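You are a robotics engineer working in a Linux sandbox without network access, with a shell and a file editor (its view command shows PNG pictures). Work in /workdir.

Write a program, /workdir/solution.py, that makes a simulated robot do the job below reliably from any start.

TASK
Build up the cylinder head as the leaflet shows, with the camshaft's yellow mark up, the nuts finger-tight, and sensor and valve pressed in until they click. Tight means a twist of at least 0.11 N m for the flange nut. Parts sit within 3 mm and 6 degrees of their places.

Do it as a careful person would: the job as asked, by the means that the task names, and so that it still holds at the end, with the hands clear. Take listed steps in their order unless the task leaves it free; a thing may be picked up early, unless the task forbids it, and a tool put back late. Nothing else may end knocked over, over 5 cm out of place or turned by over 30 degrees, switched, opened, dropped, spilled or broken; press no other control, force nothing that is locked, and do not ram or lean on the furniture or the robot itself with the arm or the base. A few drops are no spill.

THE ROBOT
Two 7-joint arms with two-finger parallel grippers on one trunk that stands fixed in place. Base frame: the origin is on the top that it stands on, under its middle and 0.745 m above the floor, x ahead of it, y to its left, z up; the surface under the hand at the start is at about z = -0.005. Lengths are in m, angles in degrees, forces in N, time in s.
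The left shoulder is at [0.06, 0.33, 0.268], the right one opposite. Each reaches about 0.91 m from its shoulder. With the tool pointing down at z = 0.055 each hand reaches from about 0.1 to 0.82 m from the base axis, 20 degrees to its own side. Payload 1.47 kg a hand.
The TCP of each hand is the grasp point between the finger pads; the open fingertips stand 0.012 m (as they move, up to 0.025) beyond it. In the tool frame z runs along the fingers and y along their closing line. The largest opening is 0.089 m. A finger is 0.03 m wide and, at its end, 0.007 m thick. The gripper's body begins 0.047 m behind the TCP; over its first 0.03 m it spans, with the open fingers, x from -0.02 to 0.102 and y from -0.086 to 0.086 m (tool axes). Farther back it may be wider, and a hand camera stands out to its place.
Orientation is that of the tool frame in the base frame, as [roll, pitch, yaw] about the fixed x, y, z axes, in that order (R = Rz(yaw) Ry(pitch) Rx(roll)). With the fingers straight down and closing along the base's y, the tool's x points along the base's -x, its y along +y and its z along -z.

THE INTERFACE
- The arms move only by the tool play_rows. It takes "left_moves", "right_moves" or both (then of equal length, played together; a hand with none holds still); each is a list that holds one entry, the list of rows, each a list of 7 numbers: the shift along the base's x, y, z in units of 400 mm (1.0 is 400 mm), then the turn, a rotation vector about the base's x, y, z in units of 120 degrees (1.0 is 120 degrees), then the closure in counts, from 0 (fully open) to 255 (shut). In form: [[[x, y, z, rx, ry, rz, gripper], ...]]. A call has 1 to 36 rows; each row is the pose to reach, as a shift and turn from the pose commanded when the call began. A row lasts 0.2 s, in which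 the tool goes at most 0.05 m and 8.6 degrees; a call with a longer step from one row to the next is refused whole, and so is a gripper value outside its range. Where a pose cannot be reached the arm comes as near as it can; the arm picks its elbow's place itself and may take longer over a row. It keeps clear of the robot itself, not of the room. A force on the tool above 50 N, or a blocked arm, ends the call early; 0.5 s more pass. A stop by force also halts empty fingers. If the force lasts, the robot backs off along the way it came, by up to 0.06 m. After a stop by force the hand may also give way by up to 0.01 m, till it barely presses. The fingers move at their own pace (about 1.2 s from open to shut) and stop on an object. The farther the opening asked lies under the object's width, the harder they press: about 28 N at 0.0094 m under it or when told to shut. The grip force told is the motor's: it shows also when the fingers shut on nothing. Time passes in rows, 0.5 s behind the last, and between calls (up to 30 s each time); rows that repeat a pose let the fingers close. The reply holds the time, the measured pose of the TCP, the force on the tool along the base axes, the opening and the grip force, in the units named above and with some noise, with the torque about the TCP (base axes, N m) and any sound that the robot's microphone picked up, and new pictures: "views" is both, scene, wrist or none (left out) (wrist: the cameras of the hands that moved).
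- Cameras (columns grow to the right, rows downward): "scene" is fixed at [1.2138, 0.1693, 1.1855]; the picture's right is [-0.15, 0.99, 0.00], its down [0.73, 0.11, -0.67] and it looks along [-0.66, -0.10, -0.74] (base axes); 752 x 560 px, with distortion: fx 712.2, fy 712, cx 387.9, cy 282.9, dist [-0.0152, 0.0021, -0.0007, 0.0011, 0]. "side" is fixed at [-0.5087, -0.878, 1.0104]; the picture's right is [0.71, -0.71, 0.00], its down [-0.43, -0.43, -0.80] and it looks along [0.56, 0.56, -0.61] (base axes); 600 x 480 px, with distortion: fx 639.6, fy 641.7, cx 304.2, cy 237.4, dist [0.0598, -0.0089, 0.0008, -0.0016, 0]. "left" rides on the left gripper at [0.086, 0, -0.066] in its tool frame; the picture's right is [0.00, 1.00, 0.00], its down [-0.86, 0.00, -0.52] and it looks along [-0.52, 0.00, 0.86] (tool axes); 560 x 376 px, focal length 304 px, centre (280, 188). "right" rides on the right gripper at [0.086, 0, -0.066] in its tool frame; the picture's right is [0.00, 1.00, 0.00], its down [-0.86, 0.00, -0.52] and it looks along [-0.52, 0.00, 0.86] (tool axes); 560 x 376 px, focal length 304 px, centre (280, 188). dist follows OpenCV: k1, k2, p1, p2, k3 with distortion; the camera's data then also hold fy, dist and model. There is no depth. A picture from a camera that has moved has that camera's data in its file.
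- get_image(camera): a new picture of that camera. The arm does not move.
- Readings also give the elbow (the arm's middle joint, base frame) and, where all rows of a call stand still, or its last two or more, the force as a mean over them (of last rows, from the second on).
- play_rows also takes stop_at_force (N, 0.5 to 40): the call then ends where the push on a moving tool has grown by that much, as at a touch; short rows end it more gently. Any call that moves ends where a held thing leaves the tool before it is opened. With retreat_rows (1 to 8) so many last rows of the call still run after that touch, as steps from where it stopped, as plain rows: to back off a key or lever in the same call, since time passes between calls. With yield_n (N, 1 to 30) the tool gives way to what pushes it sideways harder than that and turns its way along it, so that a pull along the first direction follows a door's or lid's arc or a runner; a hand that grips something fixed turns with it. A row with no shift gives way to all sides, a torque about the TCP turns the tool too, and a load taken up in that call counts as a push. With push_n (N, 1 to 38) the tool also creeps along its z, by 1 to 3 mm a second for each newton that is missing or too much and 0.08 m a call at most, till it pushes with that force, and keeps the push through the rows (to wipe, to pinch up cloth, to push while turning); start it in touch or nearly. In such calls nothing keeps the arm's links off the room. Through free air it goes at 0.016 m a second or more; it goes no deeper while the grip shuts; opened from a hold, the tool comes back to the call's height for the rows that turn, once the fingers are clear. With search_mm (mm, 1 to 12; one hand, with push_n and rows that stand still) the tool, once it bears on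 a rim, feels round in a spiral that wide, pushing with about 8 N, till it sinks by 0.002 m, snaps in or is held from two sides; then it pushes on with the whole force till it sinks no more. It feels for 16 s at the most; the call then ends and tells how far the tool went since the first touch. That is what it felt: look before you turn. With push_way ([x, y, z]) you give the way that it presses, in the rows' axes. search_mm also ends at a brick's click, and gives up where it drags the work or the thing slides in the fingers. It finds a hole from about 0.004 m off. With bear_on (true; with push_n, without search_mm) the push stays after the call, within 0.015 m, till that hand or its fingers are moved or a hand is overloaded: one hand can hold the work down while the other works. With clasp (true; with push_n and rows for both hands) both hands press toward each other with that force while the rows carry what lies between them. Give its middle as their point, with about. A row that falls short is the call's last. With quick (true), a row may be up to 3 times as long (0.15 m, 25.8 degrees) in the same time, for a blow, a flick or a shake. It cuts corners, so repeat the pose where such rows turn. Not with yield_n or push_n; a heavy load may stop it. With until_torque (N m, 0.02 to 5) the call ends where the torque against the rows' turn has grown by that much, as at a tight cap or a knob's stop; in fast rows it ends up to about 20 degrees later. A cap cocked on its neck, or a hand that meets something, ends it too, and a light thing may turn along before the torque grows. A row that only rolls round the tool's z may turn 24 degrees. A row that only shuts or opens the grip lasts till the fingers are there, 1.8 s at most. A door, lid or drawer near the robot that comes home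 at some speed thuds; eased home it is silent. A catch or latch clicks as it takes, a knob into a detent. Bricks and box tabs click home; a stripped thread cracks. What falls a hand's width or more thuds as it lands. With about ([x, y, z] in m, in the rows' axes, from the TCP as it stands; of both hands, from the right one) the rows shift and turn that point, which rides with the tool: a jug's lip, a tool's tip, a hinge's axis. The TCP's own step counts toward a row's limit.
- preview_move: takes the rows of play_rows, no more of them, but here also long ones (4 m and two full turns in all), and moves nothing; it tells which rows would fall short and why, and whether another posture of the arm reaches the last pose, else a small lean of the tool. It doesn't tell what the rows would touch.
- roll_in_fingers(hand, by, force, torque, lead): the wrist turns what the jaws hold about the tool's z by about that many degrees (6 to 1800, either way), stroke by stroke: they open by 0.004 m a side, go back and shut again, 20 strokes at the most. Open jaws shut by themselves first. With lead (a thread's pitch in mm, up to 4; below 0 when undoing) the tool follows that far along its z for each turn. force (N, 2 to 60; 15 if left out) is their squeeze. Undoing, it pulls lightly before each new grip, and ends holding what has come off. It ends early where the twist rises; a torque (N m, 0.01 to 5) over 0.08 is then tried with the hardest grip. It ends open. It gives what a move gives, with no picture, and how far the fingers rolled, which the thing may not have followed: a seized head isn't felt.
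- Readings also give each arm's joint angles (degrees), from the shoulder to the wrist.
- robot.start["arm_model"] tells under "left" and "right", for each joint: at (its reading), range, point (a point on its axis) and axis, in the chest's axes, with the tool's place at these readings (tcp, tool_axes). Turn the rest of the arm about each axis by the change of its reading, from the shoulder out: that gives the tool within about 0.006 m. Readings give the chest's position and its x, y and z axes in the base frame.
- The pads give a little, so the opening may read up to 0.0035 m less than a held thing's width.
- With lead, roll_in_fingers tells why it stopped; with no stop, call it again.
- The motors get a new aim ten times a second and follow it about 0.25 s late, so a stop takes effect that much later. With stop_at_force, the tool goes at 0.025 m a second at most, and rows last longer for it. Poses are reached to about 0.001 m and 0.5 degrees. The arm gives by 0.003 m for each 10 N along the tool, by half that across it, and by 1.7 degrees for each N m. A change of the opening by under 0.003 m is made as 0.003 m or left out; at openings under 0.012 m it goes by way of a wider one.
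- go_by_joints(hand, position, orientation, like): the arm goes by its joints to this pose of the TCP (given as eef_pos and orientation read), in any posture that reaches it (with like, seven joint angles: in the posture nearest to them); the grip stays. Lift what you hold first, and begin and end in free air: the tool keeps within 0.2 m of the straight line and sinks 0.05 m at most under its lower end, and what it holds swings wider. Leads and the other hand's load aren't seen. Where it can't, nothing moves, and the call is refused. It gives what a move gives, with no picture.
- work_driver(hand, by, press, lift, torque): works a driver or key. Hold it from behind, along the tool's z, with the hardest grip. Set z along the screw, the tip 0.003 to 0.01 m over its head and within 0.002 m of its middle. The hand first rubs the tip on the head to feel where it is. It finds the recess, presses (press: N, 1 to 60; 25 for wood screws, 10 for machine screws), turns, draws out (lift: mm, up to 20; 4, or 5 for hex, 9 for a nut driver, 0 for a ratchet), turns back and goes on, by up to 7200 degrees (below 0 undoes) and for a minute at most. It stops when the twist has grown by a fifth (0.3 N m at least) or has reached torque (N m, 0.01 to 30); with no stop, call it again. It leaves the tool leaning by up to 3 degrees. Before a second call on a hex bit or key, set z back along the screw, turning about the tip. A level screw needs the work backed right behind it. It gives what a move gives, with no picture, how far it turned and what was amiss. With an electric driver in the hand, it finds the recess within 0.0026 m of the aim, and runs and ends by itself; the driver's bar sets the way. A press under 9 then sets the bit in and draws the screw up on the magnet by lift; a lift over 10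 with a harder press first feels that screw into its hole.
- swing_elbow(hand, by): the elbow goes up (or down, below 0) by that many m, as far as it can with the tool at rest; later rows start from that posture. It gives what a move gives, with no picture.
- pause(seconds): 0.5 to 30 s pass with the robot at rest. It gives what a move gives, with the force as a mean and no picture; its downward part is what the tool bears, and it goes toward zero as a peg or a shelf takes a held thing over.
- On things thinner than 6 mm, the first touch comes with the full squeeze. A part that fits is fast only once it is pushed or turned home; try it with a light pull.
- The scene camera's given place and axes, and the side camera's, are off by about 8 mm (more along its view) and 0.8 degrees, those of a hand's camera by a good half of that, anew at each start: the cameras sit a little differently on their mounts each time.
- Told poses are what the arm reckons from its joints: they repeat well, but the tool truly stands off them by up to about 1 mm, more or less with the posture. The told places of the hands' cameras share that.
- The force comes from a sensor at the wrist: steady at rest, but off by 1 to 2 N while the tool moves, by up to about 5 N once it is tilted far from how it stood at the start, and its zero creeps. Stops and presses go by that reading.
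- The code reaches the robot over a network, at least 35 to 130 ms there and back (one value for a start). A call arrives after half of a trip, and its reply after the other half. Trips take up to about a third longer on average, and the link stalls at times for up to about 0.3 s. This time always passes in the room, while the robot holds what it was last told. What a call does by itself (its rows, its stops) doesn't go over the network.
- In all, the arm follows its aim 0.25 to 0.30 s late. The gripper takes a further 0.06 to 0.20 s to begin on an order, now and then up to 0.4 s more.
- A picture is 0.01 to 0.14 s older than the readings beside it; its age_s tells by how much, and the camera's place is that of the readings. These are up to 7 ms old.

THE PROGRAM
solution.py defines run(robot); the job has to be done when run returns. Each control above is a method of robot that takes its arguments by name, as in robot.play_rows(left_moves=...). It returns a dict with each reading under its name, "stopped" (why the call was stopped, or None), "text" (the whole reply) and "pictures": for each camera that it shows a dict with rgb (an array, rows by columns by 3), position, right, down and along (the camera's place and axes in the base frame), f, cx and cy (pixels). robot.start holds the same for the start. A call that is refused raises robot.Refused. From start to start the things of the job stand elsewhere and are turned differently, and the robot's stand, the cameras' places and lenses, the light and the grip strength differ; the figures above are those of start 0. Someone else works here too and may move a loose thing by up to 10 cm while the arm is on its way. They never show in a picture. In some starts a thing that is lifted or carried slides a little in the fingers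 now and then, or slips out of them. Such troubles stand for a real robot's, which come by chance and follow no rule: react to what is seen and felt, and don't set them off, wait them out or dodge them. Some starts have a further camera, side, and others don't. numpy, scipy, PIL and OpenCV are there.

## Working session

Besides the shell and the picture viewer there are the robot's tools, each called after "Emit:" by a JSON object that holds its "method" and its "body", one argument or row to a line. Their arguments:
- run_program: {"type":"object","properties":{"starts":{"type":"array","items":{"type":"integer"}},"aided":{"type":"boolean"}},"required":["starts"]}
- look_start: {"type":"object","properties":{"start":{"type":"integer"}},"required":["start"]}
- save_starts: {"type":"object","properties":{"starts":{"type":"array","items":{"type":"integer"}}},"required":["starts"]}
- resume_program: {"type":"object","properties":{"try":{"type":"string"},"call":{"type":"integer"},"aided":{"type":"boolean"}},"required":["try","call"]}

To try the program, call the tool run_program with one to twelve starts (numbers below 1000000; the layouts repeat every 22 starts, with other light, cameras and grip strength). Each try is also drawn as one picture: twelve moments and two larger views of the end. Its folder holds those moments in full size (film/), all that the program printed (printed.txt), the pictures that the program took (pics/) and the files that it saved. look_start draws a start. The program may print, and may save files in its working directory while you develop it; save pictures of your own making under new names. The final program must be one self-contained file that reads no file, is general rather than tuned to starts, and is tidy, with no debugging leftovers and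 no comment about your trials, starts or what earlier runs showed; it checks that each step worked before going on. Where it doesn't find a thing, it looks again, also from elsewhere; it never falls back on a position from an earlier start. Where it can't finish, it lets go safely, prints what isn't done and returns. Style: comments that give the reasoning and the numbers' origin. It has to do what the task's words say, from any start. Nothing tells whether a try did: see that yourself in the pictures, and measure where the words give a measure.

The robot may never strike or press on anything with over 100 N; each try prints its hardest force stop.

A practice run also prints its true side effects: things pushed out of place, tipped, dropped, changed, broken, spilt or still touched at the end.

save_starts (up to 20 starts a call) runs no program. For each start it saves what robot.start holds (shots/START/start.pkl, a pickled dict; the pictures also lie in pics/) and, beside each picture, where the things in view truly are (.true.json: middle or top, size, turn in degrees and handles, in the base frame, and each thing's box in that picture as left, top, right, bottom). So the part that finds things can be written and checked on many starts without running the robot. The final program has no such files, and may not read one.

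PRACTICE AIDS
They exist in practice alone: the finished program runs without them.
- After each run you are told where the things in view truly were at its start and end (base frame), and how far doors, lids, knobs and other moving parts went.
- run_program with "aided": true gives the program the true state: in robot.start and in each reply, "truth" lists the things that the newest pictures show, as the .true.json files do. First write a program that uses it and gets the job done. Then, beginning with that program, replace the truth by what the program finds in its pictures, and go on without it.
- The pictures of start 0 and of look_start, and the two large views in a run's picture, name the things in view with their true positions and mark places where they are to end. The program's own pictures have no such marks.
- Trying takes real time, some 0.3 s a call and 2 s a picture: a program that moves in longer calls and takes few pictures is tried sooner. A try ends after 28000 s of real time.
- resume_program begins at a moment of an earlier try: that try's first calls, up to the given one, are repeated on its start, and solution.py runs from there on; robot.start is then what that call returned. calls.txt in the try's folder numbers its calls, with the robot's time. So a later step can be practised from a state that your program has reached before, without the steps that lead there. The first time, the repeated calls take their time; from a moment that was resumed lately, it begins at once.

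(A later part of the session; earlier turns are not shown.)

```bash
cd /workdir && ls dev runs | head -100 && cat dev/base.py dev/kin.py dev/x14.py
```

```text
Run 014 (call 209): close pictures of sensor/valve. Resume replay costs ~0.55x sim time the first time. Tappets are buckets (hollow underside) -> after a drop, which end is up matters.
Sensor (mm along spigot dir): connector -30..-17.3 d15.5, body +-17.3 d27, spigot 17.3..34.7 d16.5; valve nipple -23.6..-11.1 d15.3, body +-11.1 d21.5, spigot ..29 d11.8; ring 4-5 mm from shoulder; spigots chamfered.
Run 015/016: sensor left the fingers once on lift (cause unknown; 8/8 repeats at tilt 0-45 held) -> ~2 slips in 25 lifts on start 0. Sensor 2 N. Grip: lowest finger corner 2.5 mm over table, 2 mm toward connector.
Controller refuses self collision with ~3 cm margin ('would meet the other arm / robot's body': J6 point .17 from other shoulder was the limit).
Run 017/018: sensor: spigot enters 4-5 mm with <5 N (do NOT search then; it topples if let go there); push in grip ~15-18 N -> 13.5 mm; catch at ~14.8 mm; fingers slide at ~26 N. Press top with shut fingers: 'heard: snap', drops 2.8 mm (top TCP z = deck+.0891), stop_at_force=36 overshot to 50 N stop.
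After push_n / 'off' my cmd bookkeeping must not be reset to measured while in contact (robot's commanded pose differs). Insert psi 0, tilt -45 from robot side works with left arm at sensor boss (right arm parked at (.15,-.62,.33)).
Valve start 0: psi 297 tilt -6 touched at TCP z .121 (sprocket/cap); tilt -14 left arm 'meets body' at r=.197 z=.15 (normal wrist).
dev:
ba.py
ba0.pkl
base.py
geo.py
hm.py
hm2.py
kin.py
last.sh
mont.py
pr.sh
tk.py
truth.py
x1.py
x10.py
x11.py
x12.py
x13.py
x14.py
x2.py
x3.py
x4.py
x5.py
x6.py
x7.py
x8.py
x9.py

runs:
003_start0
005_start0
006_start0
007_start0
008_start0
009_start0
010_start0
011_start0
012_start0
013_start0
014_start0
015_start0
016_start0
017_start0
018_start0
019_start0
019_start1
019_start10
019_start2
019_start3
019_start4
019_start5
019_start6
019_start7
019_start8
019_start9
import numpy as np, cv2, json, pickle
from scipy.spatial.transform import Rotation as Rot
np.set_printoptions(precision=4,suppress=True,linewidth=150)
CAM_AT=np.array([0.086,0,-0.066]); CAM_AX=np.array([[0,1,0],[-0.8557,0,-0.5175],[-0.5175,0,0.8557]]).T
def Rz(a): return Rot.from_euler('z',a,degrees=True).as_matrix()
def Ry(a): return Rot.from_euler('y',a,degrees=True).as_matrix()
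def Rx(a): return Rot.from_euler('x',a,degrees=True).as_matrix()
DOWN=np.diag([-1.,1,-1])
BASE={'left':np.array([.06,.33]),'right':np.array([.06,-.33])}
def tool(psi=0,tilt=0,roll=0): return Rz(psi)@Ry(tilt)@Rx(roll)@DOWN
def az(h,p):
    d=np.array(p[:2])-BASE[h]; return np.degrees(np.arctan2(d[1],d[0]))
def split(R):
    z=R[:,2]; ax=np.cross([0,0,-1],z); n=np.linalg.norm(ax)
    sw=ax/max(n,1e-9)*np.arctan2(n,-z[2])
    T=Rot.from_rotvec(-sw).as_matrix()@R@DOWN
    return sw,np.degrees(np.arctan2(T[1,0],T[0,0]))
def counts(gap): return float(np.clip(255*(1-gap/0.0887),0,255))
class Bot:
    def __init__(s,robot):
        s.r=robot; s.last=robot.start; s.g={h:0 if robot.start[h+'_finger_gap']>0.08 else (255 if robot.start[h+'_grip_force']>5 else counts(robot.start[h+'_finger_gap'])) for h in ('left','right')}; s.n=0
        s.cmd={h:s.pose(h) for h in ('left','right')}; s.log=[]
    def pose(s,h):
        return np.array(s.last[h+'_eef_pos']),Rot.from_euler('xyz',s.last[h+'_orientation'],degrees=True).as_matrix()
    def j7(s,h): return s.last[h+'_joint angles'][6]
    def path(s,h,p,R,step,ang):
        p0,R0=s.cmd[h]; sw0,y0=split(R0); sw1,y1=split(R)
        sg=1 if h=='left' else -1
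        dy=(y1-y0+180)%360-180
        daz=(az(h,p)-az(h,p0)+180)%360-180
        j=s.j7(h)+sg*(dy-daz)
        if abs(dy)>3 or abs(daz)>20:
            if j>185: dy-=sg*360
            if j<-185: dy+=sg*360
        tot=np.hypot(dy,np.degrees(np.linalg.norm(sw1-sw0)))
        n=int(max(1,np.ceil(np.linalg.norm(p-p0)/step),np.ceil(tot/ang)))
        return [(p0+(p-p0)*t,Rot.from_rotvec(sw0+(sw1-sw0)*t).as_matrix()@Rz(y0+dy*t)@DOWN) for t in np.arange(1,n+1)/n]
    def play(s,h,poses,g=None,**kw):
        g=s.g[h] if g is None else g
        while poses:
            p0,R0=s.cmd[h]; rows=[]
            for p,R in poses[:36]:
                rv=Rot.from_matrix(R@R0.T).as_rotvec(degrees=True)
                rows.append([float(x) for x in [*((p-p0)/.4),*(rv/120),g]])
                if np.linalg.norm(rv)>110: break
            s.last=s.r.play_rows(**{h+'_moves':[rows]},**kw); s.g[h]=g
            s.cmd[h]=poses[len(rows)-1]; poses=poses[len(rows):]
            if s.last['stopped'] or 'push_n' in kw or 'yield_n' in kw:
                if s.last['stopped']: print('stopped',s.last['stopped'])
                s.cmd[h]=s.pose(h); break
        return s.last
    def move(s,h,p=None,R=None,g=None,step=0.04,ang=7,hold=0,**kw):
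        p=s.cmd[h][0] if p is None else np.array(p,float); R=s.cmd[h][1] if R is None else R
        ps=s.path(h,p,R,step,ang); ps+=ps[-1:]*hold
        s.play(h,ps,g,**kw)
        e=np.linalg.norm(s.pose(h)[0]-p); ea=Rot.from_matrix(s.pose(h)[1]@R.T).magnitude()*57.3
        if (e>0.003 or ea>2) and not set(kw)-{'views'}:
            print('off',h,np.round(p,3),round(e,4),round(ea,1),s.extra()); s.cmd[h]=s.pose(h)
        return s.last
    def by(s,h,d,**kw): return s.move(h,s.cmd[h][0]+d,**kw)
    def extra(s):
        return [l for l in s.last['text'].split('\n') if not l.startswith(('left_','right_','chest','time'))]
    def show(s,h,tag=''):
        L=s.last; print(tag,'t',L['time'],L[h+'_eef_pos'],L[h+'_orientation'],'F',L[h+'_ft_force'],'T',L[h+'_torque'],'gap',L[h+'_finger_gap'],'gf',L[h+'_grip_force'],'J',L[h+'_joint angles'],[e for e in s.extra() if 'joints allow' not in e])
    def snap(s,h,name):
        s.img=s.r.get_image(camera=h); return s.keep(h,name,s.img)
    def keep(s,h,name,rep=None):
        c=(rep or s.last)['pictures'][h]
        cv2.imwrite(name+'.png',c['rgb'][:,:,::-1])
        d={k:(np.asarray(v).tolist() if k!='model' else v) for k,v in c.items() if k!='rgb'}
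        d['hand']=h
        for a in ('left','right'):
            d[a+'_pos']=s.last[a+'_eef_pos']; d[a+'_ori']=s.last[a+'_orientation']; d[a+'_gap']=s.last[a+'_finger_gap'];d[a+'_J']=s.last[a+'_joint angles']
        json.dump(d,open(name+'.json','w')); return c
    def look(s,h,target,dist,R,name=None):
        along=R@CAM_AX[:,2]
        p=np.array(target)-along*dist-R@CAM_AT
        s.move(h,p,R,hold=2,views='wrist')
        s.n+=1
        return s.keep(h,name or f'k{s.n:03d}_{h}')
HC=np.array([0.3081,-0.0041,0.0935]); HY=-2.605; TZ=-0.005
def H(q): return Rz(HY)@np.array(q,float)+HC
def tip(gap): return float(np.interp(gap,[0,.016,.03,.047,.068,.0887],[.0243,.0252,.0245,.0232,.019,.012]))
def carry(b,h,p,R,z=0.23,**kw):
    p0=b.cmd[h][0]
    b.move(h,[p0[0],p0[1],max(z,p0[2])])
    b.move(h,[p[0],p[1],z],R)
    b.move(h,p,**kw)
def turn(axis, angle):
    """Rotation matrices about unit axes by angles in radians; both may be stacks."""
    return Rot.from_rotvec(np.asarray(axis) * np.asarray(angle)[..., None]).as_matrix()


def unit(v):
    return v / np.maximum(np.linalg.norm(v, axis=-1, keepdims=True), 1e-12)


def dot(a, b):
    return (a * b).sum(-1)


def apply(R, v):
    return (R @ np.asarray(v)[..., None])[..., 0]


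def angle_about(axis, a, b):
    """The turn about the axis that takes direction a nearest to direction b."""
    return np.arctan2(dot(axis, np.cross(a, b)), dot(a, b) - dot(axis, a) * dot(axis, b))


class Arm:
    def __init__(self, start, hand):
        model = start['arm_model'][hand]
        chest, origin = np.array(start['chest axes']).T, np.array(start['chest position'])
        self.range = np.array(model['range'])
        self.axis = unit(np.array(model['axis']) @ chest.T)
        self.point = np.array(model['point']) @ chest.T + origin
        self.tcp = chest @ model['tcp'] + origin
        self.axes = Rot.from_matrix(chest @ np.array(model['tool_axes']).T).as_matrix()
        links = self.links(-np.array(model['at']))
        self.axis = np.array([R @ a for (R, t), a in zip(links, self.axis)])
        self.point = np.array([R @ p + t for (R, t), p in zip(links, self.point)])
        self.tcp, self.axes = links[6][0] @ self.tcp + links[6][1], links[6][0] @ self.axes

    def links(self, q):
        """Each link's motion (R, t) away from the zero posture; q in degrees, one set or many."""
        q = np.radians(q)
        R, t, out = np.eye(3), np.zeros(3), []
        for k in range(7):
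            step = turn(self.axis[k], q[..., k])
            R, t = R @ step, t + apply(R, self.point[k] - step @ self.point[k])
            out.append((R, t))
        return out

    def pose(self, q):
        R, t = self.links(q)[6]
        return R @ self.tcp + t, R @ self.axes

    def joints(self, q):
        return np.stack([R @ p + t for (R, t), p in zip(self.links(q), self.point)], -2)

    def postures(self, p, R):
        a, S, E, W = self.axis, self.point[1], self.point[3], self.point[5]
        q7 = np.radians(np.arange(-168, 169, 3.0))
        R6 = R @ self.axes.T @ turn(a[6], -q7)
        reach = p + R @ self.axes.T @ (self.point[6] - self.tcp) + R6 @ (W - self.point[6]) - S
        upper, fore = np.linalg.norm(S - E), np.linalg.norm(W - E)
        bend = (upper**2 + fore**2 - dot(reach, reach)) / (2 * upper * fore)
        q4 = angle_about(a[3], W - E, S - E) - np.arccos(np.clip(bend, -1, 1))
        q4 = (q4 + np.pi / 2) % (2 * np.pi) - np.pi / 2
        R4 = turn(a[3], q4)
        u0, u = unit(E - S + R4 @ (W - E)), unit(reach)
        normal = unit(np.cross(u0, u))
        swing = turn(normal, angle_about(normal, u0, u))
        a5, a6 = apply(swing, R4 @ a[4]), R6 @ a[5]
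        fixed = dot(u, a5) * dot(u, a6)
        c, s = dot(a5, a6) - fixed, dot(np.cross(u, a5), a6)
        cosine = -fixed / np.maximum(np.hypot(c, s), 1e-9)
        found = []
        for branch in (1, -1):
            R3 = turn(u, np.arctan2(s, c) + branch * np.arccos(np.clip(cosine, -1, 1))) @ swing
            wrist = np.swapaxes(R3 @ R4, 1, 2) @ R6
            q5 = angle_about(a[4], a[5], wrist @ a[5])
            q6 = -angle_about(a[5], a[4], a[4] @ wrist)
            for side in (1, -1):
                a2 = side * unit(np.cross(a[0], R3 @ a[2]))
                q1 = angle_about(a[0], a[1], a2)
                q2 = angle_about(a2, a[2], R3 @ a[2])
                q3 = -angle_about(a[2], a[1], apply(np.swapaxes(R3, 1, 2), a2))
                found.append(np.degrees(np.c_[q1, q2, q3, q4, q5, q6, q7])[(abs(bend) < 1) & (abs(cosine) < 1)])
        q = np.concatenate(found)
        return q[((q > self.range[:, 0] + 3) & (q < self.range[:, 1] - 3)).all(1)]
ARM={}
def go(b,h,p,R,quiet=True):
    if h not in ARM: ARM[h]=Arm(b.r.start if 'arm_model' in b.r.start else pickle.load(open('/workdir/shots/0/start.pkl','rb')),h)
    q=ARM[h].postures(np.array(p,float),R)
    cost=0.5*abs(q[:,0])+abs(q[:,2])+0.3*abs(q[:,4])+3*np.maximum(0,20-abs(q[:,5]))+3*np.maximum(0,q[:,3]-165)+3*np.maximum(0,abs(q[:,6])-150)
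    like=q[cost.argmin()]; t=b.last['time']; q0=b.last[h+'_joint angles']
    b.last=b.r.go_by_joints(hand=h,position=[float(x) for x in p],orientation=[float(x) for x in Rot.from_matrix(R).as_euler('xyz',degrees=True)],like=[float(x) for x in like])
    b.cmd[h]=(np.array(p,float),R)
    print('go',h,np.round(p,3),'dt',round(b.last['time']-t,1),'dq',np.abs(like-q0).max().round(),'like',like.round(),'got',b.last[h+'_joint angles'],'err',((b.pose(h)[0]-p)*1000).round(1),[e for e in b.extra() if 'joints allow' not in e])
def carry(b,h,p,R,z=0.25,**kw):
    p0=b.cmd[h][0]
    if p0[2]<z-0.001: b.move(h,[p0[0],p0[1],z])
    go(b,h,[p[0],p[1],z],R)
    b.move(h,p,**kw)
def turn(axis, angle):
    """Rotation matrices about unit axes by angles in radians; both may be stacks."""
    return Rot.from_rotvec(np.asarray(axis) * np.asarray(angle)[..., None]).as_matrix()


def unit(v):
    return v / np.maximum(np.linalg.norm(v, axis=-1, keepdims=True), 1e-12)


def dot(a, b):
    return (a * b).sum(-1)


def apply(R, v):
    return (R @ np.asarray(v)[..., None])[..., 0]


def angle_about(axis, a, b):
    """The turn about the axis that takes direction a nearest to direction b."""
    return np.arctan2(dot(axis, np.cross(a, b)), dot(a, b) - dot(axis, a) * dot(axis, b))


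class Arm:
    def __init__(self, start, hand):
        model = start['arm_model'][hand]
        chest, origin = np.array(start['chest axes']).T, np.array(start['chest position'])
        self.range = np.array(model['range'])
        self.axis = unit(np.array(model['axis']) @ chest.T)
        self.point = np.array(model['point']) @ chest.T + origin
        self.tcp = chest @ model['tcp'] + origin
        self.axes = Rot.from_matrix(chest @ np.array(model['tool_axes']).T).as_matrix()
        links = self.links(-np.array(model['at']))
        self.axis = np.array([R @ a for (R, t), a in zip(links, self.axis)])
        self.point = np.array([R @ p + t for (R, t), p in zip(links, self.point)])
        self.tcp, self.axes = links[6][0] @ self.tcp + links[6][1], links[6][0] @ self.axes

    def links(self, q):
        """Each link's motion (R, t) away from the zero posture; q in degrees, one set or many."""
        q = np.radians(q)
        R, t, out = np.eye(3), np.zeros(3), []
        for k in range(7):
            step = turn(self.axis[k], q[..., k])
            R, t = R @ step, t + apply(R, self.point[k] - step @ self.point[k])
            out.append((R, t))
        return out

    def pose(self, q):
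        R, t = self.links(q)[6]
        return R @ self.tcp + t, R @ self.axes

    def joints(self, q):
        return np.stack([R @ p + t for (R, t), p in zip(self.links(q), self.point)], -2)

    def postures(self, p, R):
        a, S, E, W = self.axis, self.point[1], self.point[3], self.point[5]
        q7 = np.radians(np.arange(-168, 169, 3.0))
        R6 = R @ self.axes.T @ turn(a[6], -q7)
        reach = p + R @ self.axes.T @ (self.point[6] - self.tcp) + R6 @ (W - self.point[6]) - S
        upper, fore = np.linalg.norm(S - E), np.linalg.norm(W - E)
        bend = (upper**2 + fore**2 - dot(reach, reach)) / (2 * upper * fore)
        q4 = angle_about(a[3], W - E, S - E) - np.arccos(np.clip(bend, -1, 1))
        q4 = (q4 + np.pi / 2) % (2 * np.pi) - np.pi / 2
        R4 = turn(a[3], q4)
        u0, u = unit(E - S + R4 @ (W - E)), unit(reach)
        normal = unit(np.cross(u0, u))
        swing = turn(normal, angle_about(normal, u0, u))
        a5, a6 = apply(swing, R4 @ a[4]), R6 @ a[5]
        fixed = dot(u, a5) * dot(u, a6)
        c, s = dot(a5, a6) - fixed, dot(np.cross(u, a5), a6)
        cosine = -fixed / np.maximum(np.hypot(c, s), 1e-9)
        found = []
        for branch in (1, -1):
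            R3 = turn(u, np.arctan2(s, c) + branch * np.arccos(np.clip(cosine, -1, 1))) @ swing
            wrist = np.swapaxes(R3 @ R4, 1, 2) @ R6
            q5 = angle_about(a[4], a[5], wrist @ a[5])
            q6 = -angle_about(a[5], a[4], a[4] @ wrist)
            for side in (1, -1):
                a2 = side * unit(np.cross(a[0], R3 @ a[2]))
                q1 = angle_about(a[0], a[1], a2)
                q2 = angle_about(a2, a[2], R3 @ a[2])
                q3 = -angle_about(a[2], a[1], apply(np.swapaxes(R3, 1, 2), a2))
                found.append(np.degrees(np.c_[q1, q2, q3, q4, q5, q6, q7])[(abs(bend) < 1) & (abs(cosine) < 1)])
        q = np.concatenate(found)
        return q[((q > self.range[:, 0] + 3) & (q < self.range[:, 1] - 3)).all(1)]
def go2(b,h,p,R):
    if h not in ARM: ARM[h]=Arm(b.r.start,h)
    q=ARM[h].postures(np.array(p,float),R)
    a=az(h,p)*(1 if h=='right' else -1)
    cost=abs(q[:,0]-a)+abs(q[:,2])+0.3*abs(q[:,4])+3*np.maximum(0,20-abs(q[:,5]))+3*np.maximum(0,q[:,3]-165)+3*np.maximum(0,abs(q[:,6])-150)
    like=q[cost.argmin()]
    b.last=b.r.go_by_joints(hand=h,position=[float(x) for x in p],orientation=[float(x) for x in Rot.from_matrix(R).as_euler('xyz',degrees=True)],like=[float(x) for x in like])
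    b.cmd[h]=(np.array(p,float),R)
    d=np.abs(like-b.last[h+'_joint angles']).max()
    if d>12: print('posture',h,np.round(p,2),like.round(),b.last[h+'_joint angles'])
def run(robot):
    b=Bot(robot)
    for h,s in (('left',1),('right',-1)):
        b.move(h,[*b.cmd[h][0][:2],.40],g=255)
        go2(b,h,[.16,.61*s,.42],tool(180+70*s))
    n=0
    for h,s in (('left',1),('right',-1)):
        for x,y,dpsi,tilt in ((.08,.64,0,31),(.34,.56,0,31),(.58,.56,0,31),(.62,.33,0,31),(.38,.33,0,31),(.58,.10,0,31),(.40,.12,90,10),(.30,.10,-110,0),(.24,.08,0,31),(.12,.06,0,20)):
            c=np.array([x,y*s,.46])
            R=tool(az(h,c)+180+dpsi*s,tilt)
            try: go2(b,h,c-R@CAM_AT,R)
            except Exception as e: print(h,x,y,repr(e)[:200]); continue
            b.move(h,views='wrist'); b.keep(h,f'v{n:02d}'); n+=1
        try: go2(b,h,[.36,.33*s,.42],tool(180)); go2(b,h,[.16,.61*s,.42],tool(180+70*s))
        except Exception as e: print(h,'park',repr(e)[:200])
```

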